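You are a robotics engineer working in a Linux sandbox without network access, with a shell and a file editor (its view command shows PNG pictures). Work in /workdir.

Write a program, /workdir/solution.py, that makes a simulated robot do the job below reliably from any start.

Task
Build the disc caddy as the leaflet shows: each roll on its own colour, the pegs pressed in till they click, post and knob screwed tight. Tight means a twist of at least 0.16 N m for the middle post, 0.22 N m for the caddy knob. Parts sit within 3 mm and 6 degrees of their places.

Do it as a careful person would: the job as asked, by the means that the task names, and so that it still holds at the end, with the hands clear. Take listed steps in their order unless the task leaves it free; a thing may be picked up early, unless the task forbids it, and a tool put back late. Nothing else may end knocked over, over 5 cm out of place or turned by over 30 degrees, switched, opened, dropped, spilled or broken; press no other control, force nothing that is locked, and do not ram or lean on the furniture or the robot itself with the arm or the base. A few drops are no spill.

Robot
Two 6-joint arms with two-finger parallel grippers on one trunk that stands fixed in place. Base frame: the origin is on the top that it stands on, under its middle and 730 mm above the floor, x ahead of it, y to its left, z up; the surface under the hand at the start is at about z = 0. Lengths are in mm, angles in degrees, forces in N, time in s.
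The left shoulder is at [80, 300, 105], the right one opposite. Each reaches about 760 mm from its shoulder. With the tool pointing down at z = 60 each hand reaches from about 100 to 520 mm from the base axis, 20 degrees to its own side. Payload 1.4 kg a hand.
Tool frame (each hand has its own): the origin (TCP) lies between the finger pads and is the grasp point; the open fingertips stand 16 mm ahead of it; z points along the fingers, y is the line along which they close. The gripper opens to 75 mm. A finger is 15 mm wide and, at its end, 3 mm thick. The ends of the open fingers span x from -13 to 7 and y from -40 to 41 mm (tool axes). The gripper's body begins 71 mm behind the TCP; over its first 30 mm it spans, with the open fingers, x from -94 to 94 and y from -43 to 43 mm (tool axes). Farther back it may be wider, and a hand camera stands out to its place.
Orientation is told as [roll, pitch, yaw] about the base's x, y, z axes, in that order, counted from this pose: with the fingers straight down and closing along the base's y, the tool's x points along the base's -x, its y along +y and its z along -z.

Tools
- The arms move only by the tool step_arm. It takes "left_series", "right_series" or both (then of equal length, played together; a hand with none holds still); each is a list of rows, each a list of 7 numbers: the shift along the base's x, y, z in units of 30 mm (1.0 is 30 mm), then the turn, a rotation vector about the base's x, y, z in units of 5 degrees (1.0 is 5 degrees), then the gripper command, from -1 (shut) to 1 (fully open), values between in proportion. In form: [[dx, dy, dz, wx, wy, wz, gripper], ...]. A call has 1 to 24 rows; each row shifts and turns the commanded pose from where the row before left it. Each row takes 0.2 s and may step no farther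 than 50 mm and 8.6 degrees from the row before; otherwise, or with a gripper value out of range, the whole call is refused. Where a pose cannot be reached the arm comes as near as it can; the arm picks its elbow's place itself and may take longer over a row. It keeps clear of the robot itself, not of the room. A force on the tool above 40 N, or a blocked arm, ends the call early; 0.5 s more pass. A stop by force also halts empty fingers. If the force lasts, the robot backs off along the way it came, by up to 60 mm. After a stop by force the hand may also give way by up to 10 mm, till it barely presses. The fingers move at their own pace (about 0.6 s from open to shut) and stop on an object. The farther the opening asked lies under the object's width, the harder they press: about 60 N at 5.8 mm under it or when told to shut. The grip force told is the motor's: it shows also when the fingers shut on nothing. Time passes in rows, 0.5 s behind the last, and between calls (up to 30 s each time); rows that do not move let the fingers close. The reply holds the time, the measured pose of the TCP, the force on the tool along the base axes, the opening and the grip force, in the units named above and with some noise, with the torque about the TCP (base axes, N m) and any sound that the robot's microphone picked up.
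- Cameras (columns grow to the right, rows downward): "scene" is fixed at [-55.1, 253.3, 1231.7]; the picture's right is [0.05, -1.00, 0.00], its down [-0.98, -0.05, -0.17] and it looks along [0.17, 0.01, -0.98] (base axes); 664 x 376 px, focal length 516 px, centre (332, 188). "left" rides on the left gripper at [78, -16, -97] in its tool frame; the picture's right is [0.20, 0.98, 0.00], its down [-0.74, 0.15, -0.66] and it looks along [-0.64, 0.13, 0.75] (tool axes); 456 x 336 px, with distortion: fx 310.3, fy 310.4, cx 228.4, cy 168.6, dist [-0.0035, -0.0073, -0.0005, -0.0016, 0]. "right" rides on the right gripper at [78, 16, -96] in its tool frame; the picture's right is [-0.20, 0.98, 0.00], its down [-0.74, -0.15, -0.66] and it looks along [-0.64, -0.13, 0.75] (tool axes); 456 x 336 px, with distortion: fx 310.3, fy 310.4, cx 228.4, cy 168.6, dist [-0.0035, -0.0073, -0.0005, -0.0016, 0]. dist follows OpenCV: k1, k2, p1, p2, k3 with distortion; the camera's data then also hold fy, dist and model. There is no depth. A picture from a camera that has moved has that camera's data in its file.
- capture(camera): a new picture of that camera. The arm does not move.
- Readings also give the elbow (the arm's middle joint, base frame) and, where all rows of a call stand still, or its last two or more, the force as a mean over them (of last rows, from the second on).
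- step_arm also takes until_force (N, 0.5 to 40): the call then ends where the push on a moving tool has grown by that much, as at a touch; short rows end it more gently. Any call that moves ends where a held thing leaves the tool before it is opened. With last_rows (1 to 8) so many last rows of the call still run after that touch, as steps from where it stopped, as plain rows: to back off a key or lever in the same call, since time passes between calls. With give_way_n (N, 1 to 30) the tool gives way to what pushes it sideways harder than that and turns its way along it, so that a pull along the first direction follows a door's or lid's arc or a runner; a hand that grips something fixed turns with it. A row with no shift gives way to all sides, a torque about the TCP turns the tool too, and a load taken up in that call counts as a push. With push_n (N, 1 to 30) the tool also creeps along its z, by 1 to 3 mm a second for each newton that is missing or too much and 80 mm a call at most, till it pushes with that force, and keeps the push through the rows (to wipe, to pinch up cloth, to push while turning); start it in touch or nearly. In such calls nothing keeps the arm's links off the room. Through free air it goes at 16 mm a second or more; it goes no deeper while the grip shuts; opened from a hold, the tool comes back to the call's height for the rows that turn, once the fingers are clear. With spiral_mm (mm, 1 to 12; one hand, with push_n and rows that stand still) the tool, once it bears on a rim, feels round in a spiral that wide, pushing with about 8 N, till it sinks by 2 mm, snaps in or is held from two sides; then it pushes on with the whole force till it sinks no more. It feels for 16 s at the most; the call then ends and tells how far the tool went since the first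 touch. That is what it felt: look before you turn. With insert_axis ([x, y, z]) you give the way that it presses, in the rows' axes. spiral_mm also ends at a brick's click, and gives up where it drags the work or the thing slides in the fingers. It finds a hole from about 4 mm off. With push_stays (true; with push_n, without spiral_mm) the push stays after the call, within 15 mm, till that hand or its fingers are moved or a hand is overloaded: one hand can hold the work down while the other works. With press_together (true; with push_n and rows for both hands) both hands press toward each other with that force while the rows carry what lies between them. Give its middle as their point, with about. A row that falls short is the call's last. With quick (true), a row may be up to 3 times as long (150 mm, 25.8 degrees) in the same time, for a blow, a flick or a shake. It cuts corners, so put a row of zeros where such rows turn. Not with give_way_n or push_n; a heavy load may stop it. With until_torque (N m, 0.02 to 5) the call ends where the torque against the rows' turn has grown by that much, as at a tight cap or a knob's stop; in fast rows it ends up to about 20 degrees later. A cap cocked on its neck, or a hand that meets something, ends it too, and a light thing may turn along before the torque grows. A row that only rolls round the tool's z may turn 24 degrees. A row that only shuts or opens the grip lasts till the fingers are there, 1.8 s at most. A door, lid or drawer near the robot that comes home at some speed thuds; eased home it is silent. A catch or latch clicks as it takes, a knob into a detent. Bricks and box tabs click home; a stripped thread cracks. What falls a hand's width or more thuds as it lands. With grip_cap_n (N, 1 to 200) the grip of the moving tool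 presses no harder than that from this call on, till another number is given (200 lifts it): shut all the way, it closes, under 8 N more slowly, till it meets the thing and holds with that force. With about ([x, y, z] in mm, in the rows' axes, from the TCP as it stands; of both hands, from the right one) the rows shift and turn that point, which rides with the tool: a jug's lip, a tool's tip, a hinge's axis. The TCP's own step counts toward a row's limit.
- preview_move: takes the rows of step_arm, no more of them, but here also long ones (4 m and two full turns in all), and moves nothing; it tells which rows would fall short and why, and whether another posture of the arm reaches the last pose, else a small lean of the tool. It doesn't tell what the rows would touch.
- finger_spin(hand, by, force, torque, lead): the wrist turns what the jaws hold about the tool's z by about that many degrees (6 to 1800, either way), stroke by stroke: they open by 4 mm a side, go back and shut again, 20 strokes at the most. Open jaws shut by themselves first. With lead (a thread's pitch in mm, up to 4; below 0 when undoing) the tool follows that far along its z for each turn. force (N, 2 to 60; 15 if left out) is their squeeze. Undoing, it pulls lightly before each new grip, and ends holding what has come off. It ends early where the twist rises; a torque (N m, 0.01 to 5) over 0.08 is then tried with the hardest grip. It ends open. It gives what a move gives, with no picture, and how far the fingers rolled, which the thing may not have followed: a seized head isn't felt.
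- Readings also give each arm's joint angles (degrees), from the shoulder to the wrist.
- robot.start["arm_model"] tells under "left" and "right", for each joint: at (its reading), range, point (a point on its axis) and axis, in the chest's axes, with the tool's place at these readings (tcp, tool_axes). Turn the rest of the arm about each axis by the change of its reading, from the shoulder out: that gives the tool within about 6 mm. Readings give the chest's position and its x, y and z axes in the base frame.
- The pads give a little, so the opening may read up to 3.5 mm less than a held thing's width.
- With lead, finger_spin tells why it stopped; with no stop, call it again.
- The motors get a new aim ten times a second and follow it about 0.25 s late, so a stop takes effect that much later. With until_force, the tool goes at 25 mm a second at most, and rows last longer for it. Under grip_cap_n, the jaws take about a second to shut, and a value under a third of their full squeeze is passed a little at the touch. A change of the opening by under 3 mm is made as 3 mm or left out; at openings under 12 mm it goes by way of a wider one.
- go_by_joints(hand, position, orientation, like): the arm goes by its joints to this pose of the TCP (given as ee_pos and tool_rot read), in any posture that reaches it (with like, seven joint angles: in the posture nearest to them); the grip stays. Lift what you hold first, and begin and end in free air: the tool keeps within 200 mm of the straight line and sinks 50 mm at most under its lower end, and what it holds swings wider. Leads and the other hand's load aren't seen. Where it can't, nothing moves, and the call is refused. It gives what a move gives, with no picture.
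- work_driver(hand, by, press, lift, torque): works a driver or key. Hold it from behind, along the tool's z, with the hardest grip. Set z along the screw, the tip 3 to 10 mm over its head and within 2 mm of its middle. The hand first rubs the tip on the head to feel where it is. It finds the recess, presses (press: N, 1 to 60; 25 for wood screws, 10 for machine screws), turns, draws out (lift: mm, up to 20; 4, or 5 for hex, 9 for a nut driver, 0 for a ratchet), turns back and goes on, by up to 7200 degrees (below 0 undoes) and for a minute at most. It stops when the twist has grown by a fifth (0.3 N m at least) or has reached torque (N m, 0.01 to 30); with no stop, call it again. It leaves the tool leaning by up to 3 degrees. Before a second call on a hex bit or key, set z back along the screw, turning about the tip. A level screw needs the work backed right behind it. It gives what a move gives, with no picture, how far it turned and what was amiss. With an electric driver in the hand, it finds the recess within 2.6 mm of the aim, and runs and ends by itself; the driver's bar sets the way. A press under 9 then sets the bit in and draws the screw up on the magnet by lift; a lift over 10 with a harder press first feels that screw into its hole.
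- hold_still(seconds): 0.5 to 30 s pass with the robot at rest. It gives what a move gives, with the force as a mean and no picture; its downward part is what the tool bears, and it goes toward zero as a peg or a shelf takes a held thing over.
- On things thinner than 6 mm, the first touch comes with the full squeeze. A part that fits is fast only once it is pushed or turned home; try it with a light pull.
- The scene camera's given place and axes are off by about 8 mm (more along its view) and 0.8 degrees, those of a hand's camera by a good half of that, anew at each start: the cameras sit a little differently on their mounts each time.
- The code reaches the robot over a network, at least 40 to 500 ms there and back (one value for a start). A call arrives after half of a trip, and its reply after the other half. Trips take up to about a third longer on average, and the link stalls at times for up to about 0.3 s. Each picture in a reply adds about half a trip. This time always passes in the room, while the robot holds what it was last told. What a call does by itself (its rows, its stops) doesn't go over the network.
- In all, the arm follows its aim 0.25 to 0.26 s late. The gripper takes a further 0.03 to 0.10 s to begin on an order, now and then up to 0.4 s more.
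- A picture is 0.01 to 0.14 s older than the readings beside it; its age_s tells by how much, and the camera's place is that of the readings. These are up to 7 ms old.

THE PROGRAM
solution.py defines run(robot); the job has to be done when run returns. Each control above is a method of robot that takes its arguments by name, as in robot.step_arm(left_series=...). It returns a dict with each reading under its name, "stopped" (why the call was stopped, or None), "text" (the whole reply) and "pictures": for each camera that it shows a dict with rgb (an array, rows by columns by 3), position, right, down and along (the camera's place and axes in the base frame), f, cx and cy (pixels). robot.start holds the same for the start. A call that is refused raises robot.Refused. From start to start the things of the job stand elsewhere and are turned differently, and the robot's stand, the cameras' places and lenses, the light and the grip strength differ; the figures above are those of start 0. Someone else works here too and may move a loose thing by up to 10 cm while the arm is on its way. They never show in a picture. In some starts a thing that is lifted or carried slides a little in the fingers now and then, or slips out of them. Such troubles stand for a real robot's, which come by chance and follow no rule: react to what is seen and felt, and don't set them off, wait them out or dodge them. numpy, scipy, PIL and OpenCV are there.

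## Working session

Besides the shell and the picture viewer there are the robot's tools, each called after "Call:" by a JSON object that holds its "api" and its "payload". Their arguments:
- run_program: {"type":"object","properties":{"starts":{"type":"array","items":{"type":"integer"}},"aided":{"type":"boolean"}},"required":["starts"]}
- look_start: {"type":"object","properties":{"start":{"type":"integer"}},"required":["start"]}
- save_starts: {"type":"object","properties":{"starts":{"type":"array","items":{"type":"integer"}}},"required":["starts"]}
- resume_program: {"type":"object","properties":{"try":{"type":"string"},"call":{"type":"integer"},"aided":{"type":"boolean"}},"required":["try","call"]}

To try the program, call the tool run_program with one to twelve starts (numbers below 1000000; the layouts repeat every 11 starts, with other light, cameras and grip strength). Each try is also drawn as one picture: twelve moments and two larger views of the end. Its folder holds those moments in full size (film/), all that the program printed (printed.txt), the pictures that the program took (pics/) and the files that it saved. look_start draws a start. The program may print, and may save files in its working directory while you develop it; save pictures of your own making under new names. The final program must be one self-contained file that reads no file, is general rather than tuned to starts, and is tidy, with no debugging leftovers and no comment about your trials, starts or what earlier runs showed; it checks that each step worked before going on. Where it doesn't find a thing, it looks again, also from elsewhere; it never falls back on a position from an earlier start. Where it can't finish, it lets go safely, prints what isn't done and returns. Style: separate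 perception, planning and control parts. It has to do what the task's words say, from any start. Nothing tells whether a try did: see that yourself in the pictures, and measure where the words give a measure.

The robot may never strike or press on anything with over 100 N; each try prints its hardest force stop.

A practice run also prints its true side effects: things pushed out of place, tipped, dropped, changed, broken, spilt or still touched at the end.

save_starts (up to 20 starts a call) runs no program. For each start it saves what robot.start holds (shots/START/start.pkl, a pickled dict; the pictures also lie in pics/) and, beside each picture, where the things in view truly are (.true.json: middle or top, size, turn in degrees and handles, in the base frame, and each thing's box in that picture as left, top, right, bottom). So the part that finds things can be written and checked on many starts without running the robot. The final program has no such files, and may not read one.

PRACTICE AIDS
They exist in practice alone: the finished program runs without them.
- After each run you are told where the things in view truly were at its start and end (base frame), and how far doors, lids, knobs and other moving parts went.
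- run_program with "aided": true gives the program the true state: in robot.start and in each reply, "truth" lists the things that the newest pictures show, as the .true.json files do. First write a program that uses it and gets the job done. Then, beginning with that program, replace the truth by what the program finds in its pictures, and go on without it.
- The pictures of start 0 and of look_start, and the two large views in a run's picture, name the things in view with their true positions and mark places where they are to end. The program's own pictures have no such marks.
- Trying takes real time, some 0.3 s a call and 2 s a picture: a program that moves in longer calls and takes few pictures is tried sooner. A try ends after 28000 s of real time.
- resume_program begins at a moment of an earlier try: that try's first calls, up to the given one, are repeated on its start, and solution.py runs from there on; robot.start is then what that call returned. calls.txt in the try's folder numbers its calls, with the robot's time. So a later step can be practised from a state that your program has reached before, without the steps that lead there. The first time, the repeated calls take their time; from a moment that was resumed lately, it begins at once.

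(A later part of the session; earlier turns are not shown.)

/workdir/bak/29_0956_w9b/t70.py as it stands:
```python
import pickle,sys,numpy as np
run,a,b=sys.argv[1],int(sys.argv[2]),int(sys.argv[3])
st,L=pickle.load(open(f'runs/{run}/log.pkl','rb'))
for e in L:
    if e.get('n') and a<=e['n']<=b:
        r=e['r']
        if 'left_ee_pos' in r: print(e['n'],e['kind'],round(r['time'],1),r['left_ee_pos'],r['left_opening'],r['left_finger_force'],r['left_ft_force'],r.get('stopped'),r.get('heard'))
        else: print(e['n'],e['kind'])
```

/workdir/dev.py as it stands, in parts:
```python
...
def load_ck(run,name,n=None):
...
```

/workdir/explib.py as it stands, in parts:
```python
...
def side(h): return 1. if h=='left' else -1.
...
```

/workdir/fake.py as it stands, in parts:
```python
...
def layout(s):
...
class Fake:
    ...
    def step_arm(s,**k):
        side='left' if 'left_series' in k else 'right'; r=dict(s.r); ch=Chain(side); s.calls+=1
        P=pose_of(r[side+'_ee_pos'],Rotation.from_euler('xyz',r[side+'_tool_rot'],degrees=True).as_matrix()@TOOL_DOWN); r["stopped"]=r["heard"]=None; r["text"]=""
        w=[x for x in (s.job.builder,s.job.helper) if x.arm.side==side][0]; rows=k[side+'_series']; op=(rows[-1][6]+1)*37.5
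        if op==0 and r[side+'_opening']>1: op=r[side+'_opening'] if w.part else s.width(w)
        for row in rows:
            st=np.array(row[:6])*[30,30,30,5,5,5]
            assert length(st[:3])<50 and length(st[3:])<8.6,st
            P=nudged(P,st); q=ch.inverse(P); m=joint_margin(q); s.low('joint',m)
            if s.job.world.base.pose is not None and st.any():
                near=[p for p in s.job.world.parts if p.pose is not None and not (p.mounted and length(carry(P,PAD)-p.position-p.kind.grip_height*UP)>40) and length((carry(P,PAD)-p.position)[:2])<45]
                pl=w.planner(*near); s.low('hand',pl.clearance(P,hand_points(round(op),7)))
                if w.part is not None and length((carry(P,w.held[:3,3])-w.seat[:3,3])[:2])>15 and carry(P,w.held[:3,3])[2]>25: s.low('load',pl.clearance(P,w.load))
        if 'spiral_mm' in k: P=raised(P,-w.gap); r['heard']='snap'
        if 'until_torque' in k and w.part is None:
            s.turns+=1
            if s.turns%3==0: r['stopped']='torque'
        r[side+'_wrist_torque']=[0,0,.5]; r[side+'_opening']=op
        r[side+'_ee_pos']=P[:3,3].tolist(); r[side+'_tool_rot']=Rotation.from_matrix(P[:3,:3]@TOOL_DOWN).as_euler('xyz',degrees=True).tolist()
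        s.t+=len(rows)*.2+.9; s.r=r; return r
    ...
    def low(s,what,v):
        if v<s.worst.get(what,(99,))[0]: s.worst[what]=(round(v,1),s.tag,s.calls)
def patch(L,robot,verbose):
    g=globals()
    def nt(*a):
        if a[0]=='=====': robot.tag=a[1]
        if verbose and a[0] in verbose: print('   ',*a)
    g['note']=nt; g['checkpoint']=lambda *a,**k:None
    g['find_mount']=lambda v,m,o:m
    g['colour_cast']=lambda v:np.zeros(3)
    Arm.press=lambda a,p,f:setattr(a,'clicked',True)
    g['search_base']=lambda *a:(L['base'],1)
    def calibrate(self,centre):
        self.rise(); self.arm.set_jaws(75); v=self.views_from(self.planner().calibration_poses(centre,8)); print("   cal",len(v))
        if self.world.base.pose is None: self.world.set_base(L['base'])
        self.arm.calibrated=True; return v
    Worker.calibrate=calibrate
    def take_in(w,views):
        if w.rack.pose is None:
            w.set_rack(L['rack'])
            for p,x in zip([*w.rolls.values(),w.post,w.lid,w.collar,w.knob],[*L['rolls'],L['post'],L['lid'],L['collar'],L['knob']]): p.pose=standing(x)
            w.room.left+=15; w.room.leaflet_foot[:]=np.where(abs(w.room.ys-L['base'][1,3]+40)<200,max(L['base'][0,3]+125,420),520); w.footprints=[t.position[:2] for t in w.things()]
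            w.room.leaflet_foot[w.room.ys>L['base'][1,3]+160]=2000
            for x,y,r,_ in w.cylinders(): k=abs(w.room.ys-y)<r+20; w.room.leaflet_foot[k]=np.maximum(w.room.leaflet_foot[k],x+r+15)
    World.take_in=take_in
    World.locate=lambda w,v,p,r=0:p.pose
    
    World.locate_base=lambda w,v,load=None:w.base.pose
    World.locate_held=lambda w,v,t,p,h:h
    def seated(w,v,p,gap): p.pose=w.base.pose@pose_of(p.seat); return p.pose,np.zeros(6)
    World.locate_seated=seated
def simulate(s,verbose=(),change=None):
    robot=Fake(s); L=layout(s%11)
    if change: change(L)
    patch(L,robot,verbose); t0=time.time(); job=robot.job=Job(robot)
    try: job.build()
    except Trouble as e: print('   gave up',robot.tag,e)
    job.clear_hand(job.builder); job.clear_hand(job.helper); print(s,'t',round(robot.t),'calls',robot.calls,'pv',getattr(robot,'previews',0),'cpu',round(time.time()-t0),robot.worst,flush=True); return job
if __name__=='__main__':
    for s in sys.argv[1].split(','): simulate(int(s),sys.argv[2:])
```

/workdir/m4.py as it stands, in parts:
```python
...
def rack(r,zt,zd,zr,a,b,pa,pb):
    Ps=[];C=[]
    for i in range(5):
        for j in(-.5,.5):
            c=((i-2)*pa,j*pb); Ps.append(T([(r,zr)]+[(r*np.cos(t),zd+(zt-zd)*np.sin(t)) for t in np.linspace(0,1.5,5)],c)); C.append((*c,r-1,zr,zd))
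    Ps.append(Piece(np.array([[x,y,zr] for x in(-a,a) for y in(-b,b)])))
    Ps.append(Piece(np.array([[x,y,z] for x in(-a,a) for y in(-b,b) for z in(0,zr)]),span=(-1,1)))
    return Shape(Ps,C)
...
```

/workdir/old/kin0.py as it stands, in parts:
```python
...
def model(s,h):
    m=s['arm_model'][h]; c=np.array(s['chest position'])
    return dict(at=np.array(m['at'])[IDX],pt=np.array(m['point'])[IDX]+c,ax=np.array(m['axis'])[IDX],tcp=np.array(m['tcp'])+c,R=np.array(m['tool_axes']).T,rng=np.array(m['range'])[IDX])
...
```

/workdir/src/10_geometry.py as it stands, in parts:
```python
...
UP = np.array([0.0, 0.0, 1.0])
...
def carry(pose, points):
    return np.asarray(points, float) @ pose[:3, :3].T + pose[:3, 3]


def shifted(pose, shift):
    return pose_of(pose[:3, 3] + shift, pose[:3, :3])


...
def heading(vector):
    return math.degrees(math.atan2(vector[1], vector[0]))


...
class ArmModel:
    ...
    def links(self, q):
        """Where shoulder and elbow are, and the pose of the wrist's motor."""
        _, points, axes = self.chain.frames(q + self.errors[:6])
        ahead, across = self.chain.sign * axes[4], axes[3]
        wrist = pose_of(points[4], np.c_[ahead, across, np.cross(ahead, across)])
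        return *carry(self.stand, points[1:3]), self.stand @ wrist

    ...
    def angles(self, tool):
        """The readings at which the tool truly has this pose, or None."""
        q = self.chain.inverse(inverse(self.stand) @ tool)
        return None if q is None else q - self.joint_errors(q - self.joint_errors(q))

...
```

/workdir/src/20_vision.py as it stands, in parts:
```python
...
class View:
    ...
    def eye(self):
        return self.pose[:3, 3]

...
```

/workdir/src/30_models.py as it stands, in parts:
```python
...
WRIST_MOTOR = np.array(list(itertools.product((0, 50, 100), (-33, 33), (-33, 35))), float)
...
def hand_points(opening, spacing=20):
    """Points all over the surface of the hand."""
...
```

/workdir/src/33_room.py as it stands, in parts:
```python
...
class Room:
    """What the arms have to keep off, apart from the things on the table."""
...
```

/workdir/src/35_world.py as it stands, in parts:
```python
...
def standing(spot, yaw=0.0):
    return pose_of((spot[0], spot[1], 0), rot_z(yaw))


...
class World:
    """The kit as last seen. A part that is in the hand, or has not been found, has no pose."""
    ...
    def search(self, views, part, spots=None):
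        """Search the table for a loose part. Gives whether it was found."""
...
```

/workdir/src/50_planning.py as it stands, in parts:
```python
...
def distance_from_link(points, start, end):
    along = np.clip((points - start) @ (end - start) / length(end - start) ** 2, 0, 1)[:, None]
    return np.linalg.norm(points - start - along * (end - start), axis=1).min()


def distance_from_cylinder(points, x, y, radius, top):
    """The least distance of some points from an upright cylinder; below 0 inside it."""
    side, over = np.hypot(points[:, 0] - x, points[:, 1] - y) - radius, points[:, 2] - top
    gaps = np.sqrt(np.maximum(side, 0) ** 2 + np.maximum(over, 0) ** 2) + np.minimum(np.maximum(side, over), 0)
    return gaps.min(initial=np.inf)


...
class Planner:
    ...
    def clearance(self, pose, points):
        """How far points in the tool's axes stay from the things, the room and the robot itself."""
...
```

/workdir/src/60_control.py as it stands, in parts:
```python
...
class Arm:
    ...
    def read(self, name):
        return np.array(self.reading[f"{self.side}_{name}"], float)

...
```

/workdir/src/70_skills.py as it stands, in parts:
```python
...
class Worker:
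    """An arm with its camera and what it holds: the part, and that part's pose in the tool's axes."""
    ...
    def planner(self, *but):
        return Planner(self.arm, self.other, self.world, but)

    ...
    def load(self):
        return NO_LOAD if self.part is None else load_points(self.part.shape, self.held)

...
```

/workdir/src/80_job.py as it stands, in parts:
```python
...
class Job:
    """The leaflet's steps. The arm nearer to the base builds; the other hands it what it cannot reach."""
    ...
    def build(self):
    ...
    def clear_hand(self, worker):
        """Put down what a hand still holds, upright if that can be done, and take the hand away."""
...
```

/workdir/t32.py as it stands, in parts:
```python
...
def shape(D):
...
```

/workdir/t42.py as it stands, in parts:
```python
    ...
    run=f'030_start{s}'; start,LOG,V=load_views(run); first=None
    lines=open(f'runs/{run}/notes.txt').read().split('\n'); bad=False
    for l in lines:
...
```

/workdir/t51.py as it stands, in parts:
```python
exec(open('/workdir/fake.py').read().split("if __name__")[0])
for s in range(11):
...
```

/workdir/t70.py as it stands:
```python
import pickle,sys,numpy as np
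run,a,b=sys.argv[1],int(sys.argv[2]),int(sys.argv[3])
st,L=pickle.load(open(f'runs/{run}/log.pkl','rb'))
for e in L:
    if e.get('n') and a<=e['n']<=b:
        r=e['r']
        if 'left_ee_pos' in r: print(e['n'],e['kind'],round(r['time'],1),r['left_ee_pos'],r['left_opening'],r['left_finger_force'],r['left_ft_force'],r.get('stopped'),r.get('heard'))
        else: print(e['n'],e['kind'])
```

```bash
cd /workdir && cat > t71.py <<'E'
import re,glob,sys,numpy as np
for f in sorted(glob.glob('runs/04[45]_start*/notes.txt')):
    T=[]
    for l in open(f):
        m=re.search(r'stroke (\d+) (\w+) (\w+) (-?\d+) \[(.*?)\]',l)
        if m and m[2]=='False' and m[3]=='False': T.append(float(m[5].split()[2]))
    T=np.array(T); print(f[5:16],len(T),'free stroke end torque: med %.2f max %.2f min %.2f'%(np.median(T),T.max(),T.min()))
E
python t71.py
cat > t72.py <<'E'
import sys
exec(open('/workdir/fake.py').read().split("if __name__")[0])
_Room=Room.__init__
def run1(s,dx,dy):
    def change(L):
        for k in ('base','rack'): L[k]=shifted(L[k],[dx,dy,0])
        L['rolls']=[r+[dx,dy] for r in L['rolls']]
        for k in ('lid','collar','post','knob'): L[k]=np.array(L[k])+[dx,dy]
    def ri(self,o):
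        _Room(self,o); self.left+=dy; self.right=min(self.right+dy,-600)
    Room.__init__=ri
    print('shift',dx,dy,end=' '); simulate(s,('TROUBLE',),change)
for a in sys.argv[1:]: run1(*map(int,a.split(',')))
E
(timeout 560 python t72.py 9,0,-40 9,0,-80 4,0,-260 5,0,-230 > tmp/f1.txt 2>&1 &  timeout 560 python t72.py 4,0,200 0,30,30 2,25,0 6,-20,0 10,30,-150 > tmp/f2.txt 2>&1; wait); cat tmp/f1.txt tmp/f2.txt | grep -v "^Trouble" | uniq -c | cut -c1-200
```

```text
044_start37 21 free stroke end torque: med 0.09 max 0.17 min 0.02
044_start38 24 free stroke end torque: med 0.09 max 0.22 min 0.01
044_start39 30 free stroke end torque: med 0.10 max 0.20 min -0.01
044_start40 23 free stroke end torque: med 0.07 max 0.15 min -0.01
044_start41 24 free stroke end torque: med 0.10 max 0.24 min 0.05
044_start42 23 free stroke end torque: med 0.09 max 0.13 min 0.02
044_start43 23 free stroke end torque: med 0.09 max 0.14 min 0.04
044_start44 23 free stroke end torque: med 0.10 max 0.13 min 0.01
044_start45 25 free stroke end torque: med 0.09 max 0.14 min 0.05
044_start46 21 free stroke end torque: med 0.08 max 0.11 min 0.03
044_start47 23 free stroke end torque: med 0.07 max 0.15 min 0.02
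044_start48 23 free stroke end torque: med 0.08 max 0.16 min 0.05
045_start49 24 free stroke end torque: med 0.10 max 0.21 min 0.04
045_start50 30 free stroke end torque: med 0.09 max 0.14 min -0.08
045_start51 24 free stroke end torque: med 0.09 max 0.20 min 0.04
045_start52 23 free stroke end torque: med 0.10 max 0.14 min 0.03
045_start53 23 free stroke end torque: med 0.08 max 0.14 min 0.03
045_start54 23 free stroke end torque: med 0.08 max 0.14 min 0.00
045_start55 23 free stroke end torque: med 0.09 max 0.14 min 0.04
045_start56 29 free stroke end torque: med 0.08 max 0.15 min 0.02
045_start57 21 free stroke end torque: med 0.08 max 0.12 min 0.04
045_start58 21 free stroke end torque: med 0.08 max 0.13 min 0.01
045_start59 22 free stroke end torque: med 0.09 max 0.20 min 0.00
045_start60 25 free stroke end torque: med 0.09 max 0.13 min 0.00
      1 shift 0 -40    cal 8
      1    cal 8
      1 9 t 1172 calls 540 pv 184 cpu 55 {'joint': (1.7, 'peg', 220), 'hand': (7.4, 'white roll', 217), 'load': (-8.0, 'post', 72)}
      1 shift 0 -80    cal 8
      1    cal 8
      1 9 t 1294 calls 582 pv 163 cpu 66 {'joint': (1.6, 'peg', 311), 'hand': (0.2, 'peg', 189), 'load': (-64.7, 'lid', 502)}
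      1 shift 0 -260    cal 8
      1    cal 8
      1 4 t 1166 calls 535 pv 200 cpu 50 {'joint': (1.3, 'post', 89), 'hand': (-8.3, 'blue roll', 163), 'load': (17.7, 'lid', 413)}
      1 shift 0 -230    cal 8
      1    cal 8
      8     TROUBLE the peg is out of reach
      1    gave up peg giving up after too many attempts at one step
      1 5 t 834 calls 371 pv 147 cpu 129 {'joint': (1.6, 'peg', 249), 'hand': (2.2, 'white roll', 166), 'load': (19.9, 'white roll', 171)}
      1 shift 0 200    cal 8
      1    cal 8
      8     TROUBLE the blue roll is out of reach
      1    gave up blue roll giving up after too many attempts at one step
      1 4 t 380 calls 164 pv 42 cpu 187 {'joint': (1.6, 'pink roll', 122), 'hand': (11.0, 'green roll', 109), 'load': (18.4, 'green roll', 104)}
      1 shift 30 30    cal 8
      1 0 t 901 calls 439 pv 51 cpu 35 {'joint': (1.6, 'peg', 308), 'hand': (7.9, 'collar', 390), 'load': (8.3, 'peg', 271)}
      1 shift 25 0    cal 8
      1 2 t 887 calls 432 pv 50 cpu 37 {'joint': (1.6, 'pink roll', 124), 'hand': (8.1, 'collar', 386), 'load': (8.0, 'peg', 231)}
      1 shift -20 0    cal 8
      8     TROUBLE a pose is out of reach
      1    gave up peg giving up after too many attempts at one step
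      1 6 t 784 calls 351 pv 169 cpu 41 {'joint': (1.5, 'peg', 288), 'hand': (9.6, 'peg', 216), 'load': (8.1, 'peg', 207)}
      1 shift 30 -150    cal 8
      1    cal 8
      1 10 t 1014 calls 474 pv 118 cpu 36 {'joint': (1.7, 'green roll', 141), 'hand': (7.8, 'white roll', 196), 'load': (8.1, 'peg', 281)}
```

```bash
cd /workdir && cat > t73.py <<'E'
import json,glob,numpy as np
for s in range(11):
    T={}
    for d in glob.glob('/workdir/shots/*'):
        if int(d.split('/')[-1])%11==s:
            for f in glob.glob(d+'/pics/*.true.json'):
                for t in json.load(open(f))['things']: T[(t['name'],*np.round(t['centre'][:2]).astype(int).tolist())]=t
    g=lambda n:[(k[1],k[2],round(t['yaw'])) for k,t in T.items() if k[0]==n]
    P=np.array(g('guide peg'))
    print(s,'base',g('caddy base'),'lid',[x[:2] for x in g('caddy lid')],'rack',g('peg block') or P.mean(0).round().tolist(),'col',[x[:2] for x in g('brass collar')],'post',[x[:2] for x in g('middle post')],'knob',[x[:2] for x in g('caddy knob')],'leaf',g('leaflet'),'foot',[x[:2] for x in g('tree foot')],'brack',[x[:2] for x in g('blossom rack')])
print(sorted({k[0] for k in T}))
E
python t73.py; ls shots | tr '\n' ' '; grep -h walls runs/045_start*/notes.txt | cut -c1-60
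```

```text
0 base [(283, 427, -92)] lid [(321, 715)] rack [90.0, 650.0, 90.0] col [(365, 179)] post [] knob [] leaf [] foot [] brack []
1 base [(271, 271, -95)] lid [(434, 539)] rack [203.0, 523.0, 96.0] col [(376, -11)] post [(372, -87)] knob [(248, -73)] leaf [] foot [] brack []
2 base [(322, 357, -95)] lid [(427, 602)] rack [165.0, 641.0, 75.0] col [(354, 70)] post [] knob [] leaf [] foot [] brack []
3 base [(297, 276, -91)] lid [(401, 532)] rack [173.0, 519.0, 95.0] col [(393, 35)] post [] knob [] leaf [] foot [] brack []
4 base [(318, 265, -88)] lid [(432, 516)] rack [161.0, 526.0, 66.0] col [(397, 6)] post [] knob [] leaf [] foot [] brack []
5 base [(298, 257, -81)] lid [(414, 531)] rack [164.0, 517.0, 58.0] col [(436, 86)] post [] knob [] leaf [] foot [] brack []
6 base [(248, 312, -97)] lid [(385, 576)] rack [128.0, 600.0, 104.0] col [(352, 52)] post [] knob [] leaf [] foot [] brack []
7 base [(281, 265, -92)] lid [(406, 522)] rack [202.0, 559.0, 69.0] col [(399, 4)] post [] knob [] leaf [] foot [] brack []
8 base [(283, 153, -83)] lid [(419, 441)] rack [193.0, 454.0, 112.0] col [(385, -79)] post [(316, -195)] knob [(261, -208)] leaf [] foot [] brack []
9 base [(260, 47, -88)] lid [(482, 301)] rack [199.0, 308.0, 74.0] col [(375, -166)] post [] knob [] leaf [] foot [] brack []
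10 base [(297, 262, -93)] lid [(433, 531)] rack [156.0, 546.0, 108.0] col [(352, -2)] post [(436, -24)] knob [] leaf [] foot [] brack []
['brass collar', 'caddy base', 'caddy lid', 'disc roll', 'guide peg', 'middle post']
0 1 10 11 12 13 14 15 16 17 18 19 2 3 4 5 6 7 8 9 [54 p18 t83] walls 750.0 -1975.0
[53 p18 t75] walls 796.0 -1975.0
[55 p18 t82] walls 749.0 -1975.0
[59 p18 t83] walls 654.0 -1975.0
[46 p18 t77] walls 553.0 -1975.0
[56 p18 t90] walls 760.0 -1975.0
[49 p18 t81] walls 906.0 -1975.0
[54 p18 t76] walls 756.0 -1975.0
[54 p18 t81] walls 851.0 -1975.0
[51 p18 t76] walls 760.0 -1975.0
[50 p18 t86] walls 758.0 -1975.0
[57 p18 t81] walls 743.0 -1975.0
```

```bash
cd /workdir && grep -n "def load_ck" -A8 dev.py; cat > synth.py <<'E'
"""Plausible made-up layouts through the kinematic stand-in."""
import sys,re
exec(open('/workdir/fake.py').read().split("if __name__")[0])
OFF={0:150,2:100,6:50,8:-100,9:-200}
def real(k):
    s=[x for x in range(49,60) if x%11==k][0]; run=f'045_start{s}'; L=layout(k); txt=open(f'runs/{run}/notes.txt').read()
    for n in ('post','knob'):
        m=re.findall(r'search '+n+r' \[\((-?[\d.]+), (-?[\d.]+), ([\d.]+)',txt); m=[x for x in m if float(x[2])>.3][0]; L[n]=np.array([float(m[0]),float(m[1])])
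    room=load_ck(run,'1').world.room if not isinstance(load_ck(run,'1'),tuple) else load_ck(run,'1')[0].world.room
    L['wall']=room.left; L['leaf']=room.leaflet_foot.copy(); L['ys']=room.ys; return L
REAL={k:real(k) for k in range(11)}
def discs(L):
    d=[(*L['base'][:2,3],106),(*L['lid'],104),(*L['collar'],13),(*L['post'],14),(*L['knob'],18)]+[(*r,25) for r in L['rolls']]
    return np.array(d),np.array([(*carry(L['rack'],(x,y,0))[:2],3) for x in np.linspace(-100,100,11) for y in (-42,0,42)])
FEET=np.array([(0,0,62),(60,300,56),(60,-300,56)]+[(60,y,30) for y in (-365,-235,235,365)])
def gap(a,b): return (np.linalg.norm(a[:,None,:2]-b[:,:2],axis=2)-a[:,None,2]-b[:,2])
def make(seed):
    rng=np.random.default_rng(seed); dy=rng.choice([-250,-200,-200,-150,-100,-50,0,0,0,50,100,150,200])
    for _ in range(20000):
        k=int(rng.integers(11)); A=REAL[k]; sh=np.array([rng.uniform(-12,12),dy-OFF.get(k,0)]); j=lambda r:sh+rng.uniform(-r,r,2)
        L=dict(base=standing(A['base'][:2,3]+j(12),heading(A['base'][:3,0])+rng.uniform(-10,10)),rack=standing(A['rack'][:2,3]+j(20),heading(A['rack'][:3,0])+rng.uniform(-15,15)),rolls=[r+j(20) for r in A['rolls']])
        for n in ('lid','collar','post','knob'): L[n]=np.array(A[n])+j(20)
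        d,r=discs(L); g=gap(d,d)+np.eye(len(d))*999; L['wall']=A['wall']+sh[1]; L['leaf']=np.interp(A['ys']-sh[1],A['ys'],A['leaf'])+sh[0]
        reach=np.min([np.linalg.norm(np.r_[d,r][:,:2]-f,axis=1) for f in ((60,300),(60,-300))],0)
        infront=all(x+rad<np.interp(y,A['ys'],L['leaf'])+5 for x,y,rad in d)
        if g.min()>15 and gap(d,r).min()>15 and gap(np.r_[d,r],FEET).min()>15 and reach.max()<500 and infront and L['base'][0,3]>240 and (np.r_[d,r][:,1]+np.r_[d,r][:,2]).max()<L['wall']-20: return k,dy,L
    return None
def run1(seed,verbose=('TROUBLE',)):
    m=make(seed)
    if m is None: print('seed',seed,'none'); return
    k,dy,L=m; robot=Fake(k); patch(L,robot,verbose); ti=World.take_in
    def take_in(w,views):
        first=w.rack.pose is None; ti(w,views)
        if first: w.room.left=L['wall']; w.room.leaflet_foot=L['leaf'].copy()
    World.take_in=take_in; t0=time.time(); job=robot.job=Job(robot); job.world.room.left=L['wall']-15; job.world.room.right=-1975
    print('seed',seed,'from',k,'dy',dy,'base',L['base'][:2,3].round(),end=' ',flush=True); picks=[]; _p=Worker.pick
    def pick(w,p,g): picks.append(w.arm.side[0]); _p(w,p,g)
    Worker.pick=pick
    try: job.build()
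    except Trouble as e: print('GAVE UP',robot.tag,end=' ')
    Worker.pick=_p
    job.clear_hand(job.builder); job.clear_hand(job.helper); print('t',round(robot.t),'cpu',round(time.time()-t0),'L/R',picks.count('l'),picks.count('r'),{k:v for k,v in robot.worst.items() if k!='joint' and v[0]<5},flush=True); return job
if __name__=='__main__':
    for s in eval(sys.argv[1]): run1(s,sys.argv[2:] or ('TROUBLE',))
E
sed -i 's/; print("   cal",len(v))/; len(v)<6 and print("cal",len(v),end=" ")/' fake.py
export OMP_NUM_THREADS=1; (timeout 570 python synth.py "range(0,24,2)" > tmp/f1.txt 2>&1 &  timeout 570 python synth.py "range(1,24,2)" > tmp/f2.txt 2>&1; wait); cat tmp/f1.txt tmp/f2.txt | grep -v "^Trouble" | uniq -c | cut -c1-200
```

```text
24:def load_ck(run,name,n=None):
25-    class U(pickle.Unpickler):
26-        def persistent_load(s,n): return globals()[n]
27-    job,extra=U(open(f'/workdir/runs/{run}/ck_{name}.pkl','rb')).load()
28-    kinds={k.name:k for k in [POST,PEG,LID,COLLAR,KNOB,*ROLLS.values()]}
29-    for p in job.world.parts: p.kind=kinds[p.kind.name]; p.shape=p.kind.shape
30-    job.world.base.shape=BASE_SHAPE; job.world.rack.shape=RACK_SHAPE
31-    return job if not extra else (job,extra)
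      1 seed 0 from 2 dy 150 base [331. 398.] t 920 cpu 42 L/R 19 0 {}
      1 seed 2 from 2 dy 100 base [325. 347.] t 922 cpu 33 L/R 19 0 {}
      1 seed 4 from 10 dy 50 base [309. 302.] t 889 cpu 33 L/R 19 0 {}
      1 seed 6 from 1 dy -50 base [262. 223.] t 932 cpu 35 L/R 19 0 {}
      1 seed 8 from 3 dy 50 base [304. 333.] t 911 cpu 35 L/R 19 0 {}
      1 seed 10 from 10 dy 100 base [298. 354.] t 923 cpu 34 L/R 19 0 {'hand': (3.7, 'blue roll', 164)}
      1 seed 12 from 2 dy 0 base [325. 249.] t 932 cpu 33 L/R 19 0 {}
      1 seed 14 from 8 dy -200 base [297.  43.] t 1114 cpu 42 L/R 20 2 {}
      1 seed 16 from 8 dy 0 base [285. 264.] t 948 cpu 35 L/R 19 0 {}
      1 seed 18 from 0 dy 150 base [280. 416.] t 908 cpu 34 L/R 19 0 {}
      1 seed 20 from 0 dy 150 base [286. 418.] t 917 cpu 33 L/R 19 0 {}
      1 seed 22 from 0 dy 100 base [283. 373.] t 913 cpu 33 L/R 19 0 {}
      1 seed 1 from 5 dy 0 base [300. 268.] t 931 cpu 37 L/R 19 0 {}
      1 seed 3 from 0 dy 100 base [284. 379.] t 914 cpu 32 L/R 19 0 {}
      1 seed 5 from 3 dy 0 base [315. 264.] t 940 cpu 34 L/R 19 0 {}
      1 seed 7 none
      1 seed 9 from 9 dy -50 base [271. 187.] t 939 cpu 35 L/R 19 0 {}
      1 seed 11 from 1 dy -200 base [273.  60.] t 1100 cpu 46 L/R 19 2 {'hand': (-5.4, 'white roll', 171)}
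      1 seed 13 from 0 dy 150 base [293. 423.] t 917 cpu 35 L/R 19 0 {}
      1 seed 15 none
      1 seed 17 from 4 dy 50 base [323. 316.] t 919 cpu 32 L/R 19 0 {}
      1 seed 19 from 6 dy 0 base [256. 266.] t 952 cpu 33 L/R 19 0 {}
      1 seed 21 from 8 dy -150 base [291.  93.] t 1023 cpu 35 L/R 19 1 {}
      1 seed 23 from 7 dy -250 base [275.   6.] t 1203 cpu 52 L/R 19 4 {'hand': (-1.7, 'blue roll', 178)}
```

```bash
cd /workdir && python - <<'E'
s=open('fake.py').read()
s=s.replace("pl=w.planner(*near); s.low('hand',pl.clearance(P,hand_points(round(op),7)))","pl=w.planner(*near); s.pl,s.P,s.pts=pl,P,hand_points(round(op),7); s.low('hand',pl.clearance(P,s.pts))")
s=s.replace("s.low('load',pl.clearance(P,w.load))","s.pts=w.load; s.low('load',pl.clearance(P,w.load))")
s=s.replace("s.worst[what]=(round(v,1),s.tag,s.calls)","s.worst[what]=(round(v,1),s.tag,s.calls)+((s.why(),) if what!='joint' and v<5 else ())")
s=s.replace("def patch(L","""    def why(s):
        import traceback
        pl,P=s.pl,s.P; pts=carry(P,s.pts); sh,el,wr=pl.model.links(pl.model.angles(P)); d={'own':distance_from_link(pts,sh,el)-38}; pts=np.vstack([pts,carry(wr,WRIST_MOTOR)])
        d['other']=distance_from_link(pts,*pl.other_upper_arm)-103; d['room']=pl.world.room.clearance(pts)
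        for c in pl.cylinders: d[str(c.round().astype(int).tolist())]=distance_from_cylinder(pts,*c)
        return min(d,key=d.get),P[:3,3].round().tolist(),'>'.join(f.name for f in traceback.extract_stack() if f.name in 'pick bring put_down park rise scan calibrate hover lower sink_to go screw_tight start_thread'.split())
def patch(L""")
open('fake.py','w').write(s)
E
export OMP_NUM_THREADS=1; (timeout 570 python synth.py "[11,10]+list(range(24,46,2))" > tmp/f1.txt 2>&1 &  timeout 570 python synth.py "[23]+list(range(25,47,2))" > tmp/f2.txt 2>&1; wait); cat tmp/f1.txt tmp/f2.txt | grep -v "^Trouble" | uniq -c | cut -c1-230 | grep -v "19 0 {}"
```

```text
      1 seed 11 from 1 dy -200 base [273.  60.] t 1100 cpu 44 L/R 19 2 {'hand': (-5.4, 'white roll', 171, ('other', [108.0, -146.0, 114.0], 'bring>go'))}
      1 seed 10 from 10 dy 100 base [298. 354.] t 923 cpu 35 L/R 19 0 {'hand': (3.7, 'blue roll', 164, ('own', [129.0, 227.0, 47.0], 'pick>pick>sink_to'))}
      1 seed 24 from 7 dy -100 base [279. 153.] t 1035 cpu 52 L/R 19 1 {}
      1 seed 30 from 1 dy -200 base [275.  67.] t 1136 cpu 66 L/R 19 3 {'hand': (-8.6, 'white roll', 167, ('other', [143.0, -144.0, 207.0], 'pick>pick>go'))}
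      1 seed 34 from 7 dy -250 base [277.   9.] t 1183 cpu 70 L/R 20 3 {'hand': (-8.7, 'blue roll', 166, ('other', [102.0, -112.0, 198.0], 'pick>pick>go'))}
      1 seed 36 from 7 dy -100 base [286. 166.] t 1024 cpu 52 L/R 19 1 {}
      1 seed 38 from 10 dy -150 base [300. 122.] seed 23 from 7 dy -250 base [275.   6.] t 1203 cpu 54 L/R 19 4 {'hand': (-1.7, 'blue roll', 178, ('other', [97.0, -115.0, 225.0], 'bring>go'))}
      1 seed 27 from 7 dy -250 base [267.  11.] t 1194 cpu 64 L/R 19 4 {'hand': (-7.7, 'blue roll', 173, ('other', [87.0, -120.0, 226.0], 'bring>go'))}
      1 seed 29 none
      1 seed 35 from 9 dy -200 base [248.  52.] t 1104 cpu 63 L/R 20 2 {'hand': (3.8, 'white roll', 213, ('[248, 52, 4, 165]', [282.0, 8.0, 68.0], 'lower'))}
      1 seed 37 from 1 dy -200 base [277.  75.] t 1108 cpu 59 L/R 20 2 {'hand': (-8.0, 'white roll', 185, ('other', [143.0, -161.0, 196.0], 'pick>pick>go'))}
      1 seed 39 none
      1 seed 45 none
```

```bash
cd /workdir && grep -v settle runs/044_start46/notes.txt | grep -v preview | grep -B6 -A8 "TROUBLE the peg" | cut -c1-170; echo; grep -v settle runs/045_start55/notes.txt | grep -v preview | grep -B4 -A4 "TROUBLE" | cut -c1-170; python t70.py 045_start55 377 381; cat show.py
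```

```text
[416 p73 t674] seated green roll [-0.03 -0.53  0.94 -0.48 -0.33  0.  ] 0.94 235
[416 p73 t674] CHECKPOINT 6 call 416
[416 p73 t674] grip peg 0 38
[416 p73 t674] ===== peg
[416 p73 t674] grip peg 0 38
[420 p74 t686] rack [-2.01  0.97 -1.85  0.2  -0.2   0.93] 0.46 212
[420 p74 t686] TROUBLE the peg is not where it was
[427 p77 t697] rack [166.25 626.25   0.  ] 72.0 0.3941047787666321
[428 p77 t697] grip peg 0 38
[431 p78 t702] rack [-3.77 -0.97  2.57  0.51  0.18  0.82] 0.83 286
[431 p78 t702] in rack [ 0.26 -0.19 -0.01  0.02  0.09  0.  ] 0.71 30
[435 p79 t707] rack [-0.36 -2.94  1.82  0.52  0.3  -0.29] 0.76 342
[435 p79 t707] in rack [ 0.09 -0.2  -0.01 -0.01 -0.09 -0.  ] 0.79 45
[437 p80 t710] rack [-0.04 -0.51  1.64  0.23  0.43 -0.01] 0.75 328
[437 p80 t710] in rack [-0.02  0.    0.01 -0.06  0.02 -0.  ] 0.69 53

[375 p49 t494] grasp miss 1.1807252717962107 [ 0.41  0.51 -0.03]
[378 p49 t499] opening 49.1 16.3 held [ 4.9   0.24 48.93]
[379 p49 t500] bring white roll 34 twist -90
[380 p49 t502]   ! step_arm ['stopped in row 5 (left hand): the held thing left the tool; the commanded pose is now the measured one']
[380 p49 t502] TROUBLE stopped on the way: stopped in row 5 (left hand): the held thing left the tool; the commanded pose is now the measured one
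[394 p52 t524] search white roll [(169.0, 239.0, 0.76), (142.0, 227.0, 0.15)]
[403 p52 t524] grip white roll 8 32
[408 p53 t534] locate white roll [1.35 2.5  0.25] 0.92 85 0.53
[411 p54 t540] locate white roll [-1.17 -0.95  0.66] 0.89 302 0.61
377 step_arm 496.6 [170.4, 245.9, 49.1] 66.3 0.0 [1.9, 0.8, -0.3] None None
378 step_arm 498.8 [170.9, 245.7, 49.4] 49.1 16.3 [-1.2, 0.4, -0.4] None None
379 step_arm 500.1 [170.5, 246.7, 63.2] 49.1 15.7 [-0.7, 0.3, -2.1] None None
380 step_arm 502.5 [171.4, 244.0, 172.5] 37.4 0.0 [-0.2, 0.0, 0.0] stopped in row 5 (left hand): the held thing left the tool; the commanded pose is now the measured one None
381 step_arm 504.8 [171.6, 244.2, 172.6] 0.0 22.8 [0.4, -1.0, 0.0] None None
exec(open('/workdir/dev.py').read())
run=sys.argv[1]; pics=[int(x) for x in sys.argv[2].split(',')]; scale=float(sys.argv[3]) if len(sys.argv)>3 else 1; cols=int(sys.argv[4]) if len(sys.argv)>4 else 3
start,LOG,V=load_views(run)
SH={x.name:x.shape for x in [POST,PEG,LID,COLLAR,KNOB,*ROLLS.values()]}; SH['base']=BASE_SHAPE; SH['rack']=RACK_SHAPE
ims=[]
for p in pics:
    v=V[p]; F={}
    for e in LOG:
        if e['kind']=='fit' and e['pic']==p and (e['name'] not in F or e['count']>F[e['name']]['count'] or e['name']=='base'): F[e['name']]=e
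    items=[]
    for e in F.values(): v.pose=e['cam']; items.append(e['px'].astype(float))
    ims.append(draw(v,items if len(sys.argv)<6 else [],scale,gain=1.4))
montage(ims,'tmp/a.png',cols=cols,labels=pics)
```

```bash
cd /workdir && python show.py 044_start46 74,78 1.3 2; grep -h "] rack \[.*\] 0\.[0-9]* [0-9]*$" runs/04[45]_start*/notes.txt | awk '{print $(NF-1)}' | sort -n | awk '{a[NR]=$1} END{print NR, a[1],a[2],a[3],a[4],a[5],a[10],a[20],a[int(NR/2)]}'; echo base; grep -h "] base \[.*\] [01]\.[0-9]* [0-9]*$" runs/04[45]_start*/notes.txt | awk '{print $(NF-1)}' | sort -n | awk '{a[NR]=$1} END{print NR, a[1],a[2],a[3],a[4],a[5],a[10],a[20],a[int(NR/2)]}'; echo basecount; grep -h "] base \[.*\] [01]\.[0-9]* [0-9]*$" runs/04[45]_start*/notes.txt | awk '{print $(NF)}' | sort -n | awk '{a[NR]=$1} END{print NR, a[1],a[2],a[3],a[4],a[5],a[10],a[20],a[int(NR/2)]}'; echo seated;  grep -h "] seated" runs/04[45]_start*/notes.txt | awk '{print $(NF-1),$5,$6}' | sort -n | head -5 | tr '\n' ';'; echo; echo locate; grep -h "] locate" runs/04[45]_start*/notes.txt | awk '{print $(NF-2)+$NF,$(NF-2),$(NF-1),$5}' | sort -n | head -22 | tr '\n' ';'; echo; echo held; grep -h "] held [a-z ]* \[" runs/04[45]_start*/notes.txt | sed 's/.*] held \([a-z ]*\) \[[^]]*\] \([0-9.]*\) .*/\2 \1/' | sort -n | head -12 | tr '\n' ';'; echo; echo search; grep -h "] search" runs/04[45]_start*/notes.txt | sed 's/.*search \([a-z ]*\) \[([^,]*, [^,]*, \([0-9.]*\)), ([^,]*, [^,]*, \([0-9.]*\)).*/\2 \3 \1/' | sort -n | head -14 | tr '\n' ';'; echo; echo second; grep -h "] search" runs/04[45]_start*/notes.txt | sed 's/.*search \([a-z ]*\) \[([^,]*, [^,]*, \([0-9.]*\)), ([^,]*, [^,]*, \([0-9.]*\)).*/\3 \2 \1/' | sort -rn | head -12 | tr '\n' ';'
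```

```text
744 0.46 0.7 0.75 0.76 0.76 0.8 0.82 0.91
base
1438 0.5 0.55 0.56 0.56 0.58 0.6 0.63 0.8
basecount
1438 61 63 92 119 129 183 200 515
seated
0.76 knob [-0.01;0.79 collar [;0.79 knob [;0.79 pink roll;0.79 pink roll;
locate
0.07 0.06 19 green;0.12 0.11 35 green;0.17 0.13 44 blue;0.24 0.12 38 lid;0.29 0.23 67 blue;0.29 0.26 80 green;0.35 0.29 97 yellow;0.77 0.56 183 green;0.79 0.57 191 green;0.84 0.58 196 green;0.84 0.84 81 post;0.95 0.95 103 post;0.95 0.95 98 post;0.98 0.7 224 green;1.02 0.92 105 post;1.07 0.85 271 pink;1.1 0.82 71 collar;1.1 0.89 284 white;1.12 0.72 72 white;1.14 0.74 84 knob;1.14 0.89 281 white;1.15 0.7 85 knob;
held
0.22 knob;0.35 white roll;0.42 blue roll;0.42 green roll;0.58 search white roll;0.6 peg;0.61 knob;0.64 peg;0.65 knob;0.65 peg;0.65 peg;0.66 peg;
search
0.23 0.1 collar;0.24 0.16 collar;0.34 0.17 collar;0.34 0.22 collar;0.35 0.22 collar;0.37 0.15 collar;0.38 0.17 collar;0.38 0.22 collar;0.39 0.25 collar;0.39 0.32 post;0.41 0.18 collar;0.42 0.15 collar;0.42 0.16 collar;0.42 0.21 collar;
second
0.39 0.54 knob;0.37 0.69 knob;0.37 0.62 knob;0.35 0.61 knob;0.35 0.56 knob;0.35 0.53 knob;0.34 0.62 post;0.33 0.68 lid;0.33 0.67 knob;0.33 0.58 knob;0.33 0.58 knob;0.33 0.54 knob;
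```

View /workdir/tmp/a.png

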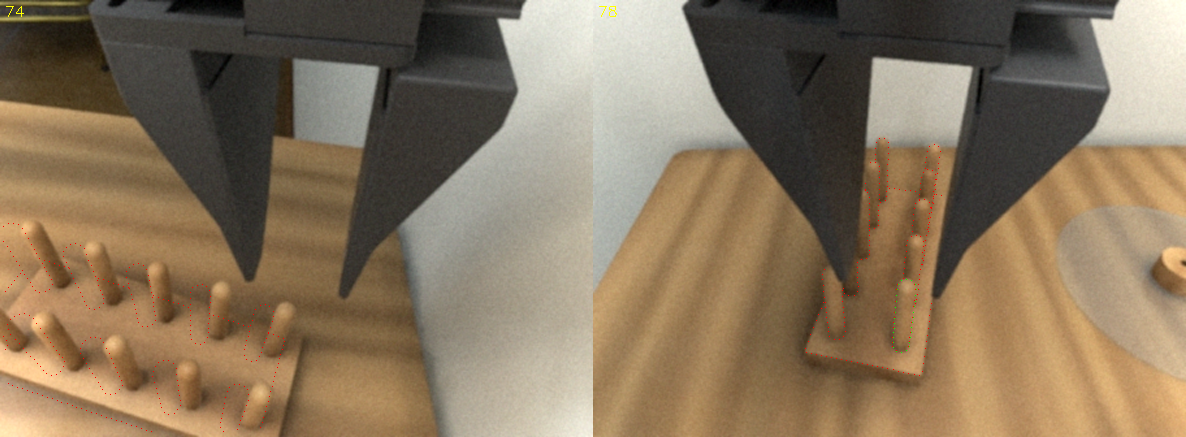

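```bash
cd /workdir && grep "] base \[.*\] 0\.5[0-9]* [0-9]*$" runs/04[45]_start*/notes.txt | cut -c6-130; grep -E "search collar" runs/04[45]_start*/notes.txt | grep -E ", 0\.[12][0-9]*\), " | cut -d: -f1 | uniq | while read f; do echo $f; grep -E "search collar|calibrated" $f | cut -c1-100; done; grep -B1 -A2 "held knob \[[^]]*\] 0.22" runs/04[45]_start*/notes.txt | cut -c6-200;  grep "search post.* 0.39)" runs/04[45]_start*/notes.txt | cut -c6-200
```

```text
044_start39/notes.txt:[772 p110 t866] base [-0.94  0.88  2.17  1.02  1.08  1.47] 0.58 554
044_start39/notes.txt:[847 p122 t948] base [-0.54 -0.79  0.51  0.15 -0.01  0.01] 0.5 587
044_start40/notes.txt:[640 p105 t1064] base [-1.94 -0.81 -0.71  0.07  0.49 -0.27] 0.58 475
044_start41/notes.txt:[738 p119 t934] base [-0.2   1.44 -0.55 -0.13 -0.43  0.36] 0.56 573
044_start44/notes.txt:[216 p39 t459] base [ 1.85 -3.5  -2.34 -1.29 -0.47 -1.42] 0.58 266
044_start44/notes.txt:[825 p122 t1352] base [-0.91  0.22 -0.29  0.35 -0.54  0.36] 0.59 625
044_start46/notes.txt:[751 p135 t1177] base [-2.11 -0.01 -1.28  0.31 -0.64  0.09] 0.56 510
045_start49/notes.txt:[217 p41 t387] base [ 2.78 -3.04 -1.07 -1.41 -1.05  0.92] 0.55 277
045_start53/notes.txt:[257 p56 t470] base [ 0.   -0.9   0.45  0.28 -0.09 -0.11] 0.59 441
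runs/045_start52/notes.txt
[59 p18 t83] calibrated left 8 [ 0.03 -0.26 -0.71  0.92  2.37  2.71  0.04  0.1  -0.08 -0.08  0.04  0
[59 p18 t83] search collar [(390.0, -75.0, 0.24), (335.0, -210.0, 0.16)]
[751 p125 t958] search collar [(390.0, -75.0, 0.23), (442.0, -460.0, 0.1)]
[770 p133 t986] calibrated right 7 [ 0.    0.71 -1.12 -1.18  0.19 -1.38  0.01  0.06  0.31  0.05 -0.0
[796 p141 t1026] search collar [(385.0, -75.0, 0.52), (388.0, -350.0, 0.12)]
044_start37/notes.txt-[742 p126 t1141] bring knob 1 twist 55
044_start37/notes.txt:[745 p127 t1148] held knob [-0.06  0.12 -3.55 -0.01  0.01  0.  ] 0.22 18 [ 2.12  0.22  5.07 -0.05 -2.67  0.  ] 0.96 85
044_start37/notes.txt-[745 p127 t1148] base [ 3.1   1.48  1.35  0.48 -0.27  0.25] 0.84 307
044_start37/notes.txt-[747 p128 t1151] held knob [ 0.01  0.01 -0.03 -0.02 -0.08  0.  ] 0.95 84 [-0.03  0.01 -0.05 -0.02 -0.25  0.  ] 0.95 84
044_start41/notes.txt:[57 p18 t91] search post [(320.0, -190.0, 0.39), (342.0, -212.0, 0.32)]
```

```bash
cd /workdir && python show.py 044_start39 122,110 1.4 2 && cp tmp/a.png tmp/b.png; python show.py 045_start49 41 1.4 2; python -c "
import cv2,numpy as np
a=cv2.imread('tmp/a.png');b=cv2.imread('tmp/b.png');a=a[:,:b.shape[1]];a=np.pad(a,((0,0),(0,b.shape[1]-a.shape[1]),(0,0)));cv2.imwrite('tmp/a.png',np.vstack([b,a]))"; grep -v settle runs/044_start39/notes.txt | grep -E " p12[123] " | grep -v preview | cut -c1-150
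```

```text
[836 p121 t936] held lid [-0.32  0.15 -0.08 -0.48  0.04  0.02] 0.87 199 [-0.35  0.16 -0.05 -0.49  0.04  0.02] 0.88 201
[836 p121 t936] base [-1.77  1.45  0.7   0.28  0.04 -0.02] 0.66 434
[838 p121 t938] aligned 1.1 [ 0.45 -0.28 55.76]
[839 p121 t940] down 46 [-0.58  0.54 44.66] [0.9 0.2 0. ]
[840 p121 t941] down 36 [-0.87 -0.05 35.01] [ 1.1  0.2 -0.6]
[841 p121 t943] down 24 [-0.86  0.66 23.36] [ 1.1 -1.4 -0.2]
[842 p121 t944] down 12 [-0.89  0.38 11.29] [ 1.4 -0.3 -0.3]
[843 p121 t945] down 2 [-0.67  0.39  1.63] [ 1.  -0.9  0.2]
[844 p121 t946] down -2.5 [-0.9  -0.22 -0.59] [0.  0.7 2.9]
[847 p122 t948] base [-0.54 -0.79  0.51  0.15 -0.01  0.01] 0.5 587
[847 p122 t948] seated lid [-0.17  0.04 -0.25 -0.28 -0.41  0.  ] 0.92 217
[847 p122 t948] CHECKPOINT 17 call 847
[847 p122 t948] ===== collar
[847 p122 t948] grip collar 20 29
[851 p123 t954] locate collar [-2.16 -0.3  -0.05] 0.93 38 0.52
```

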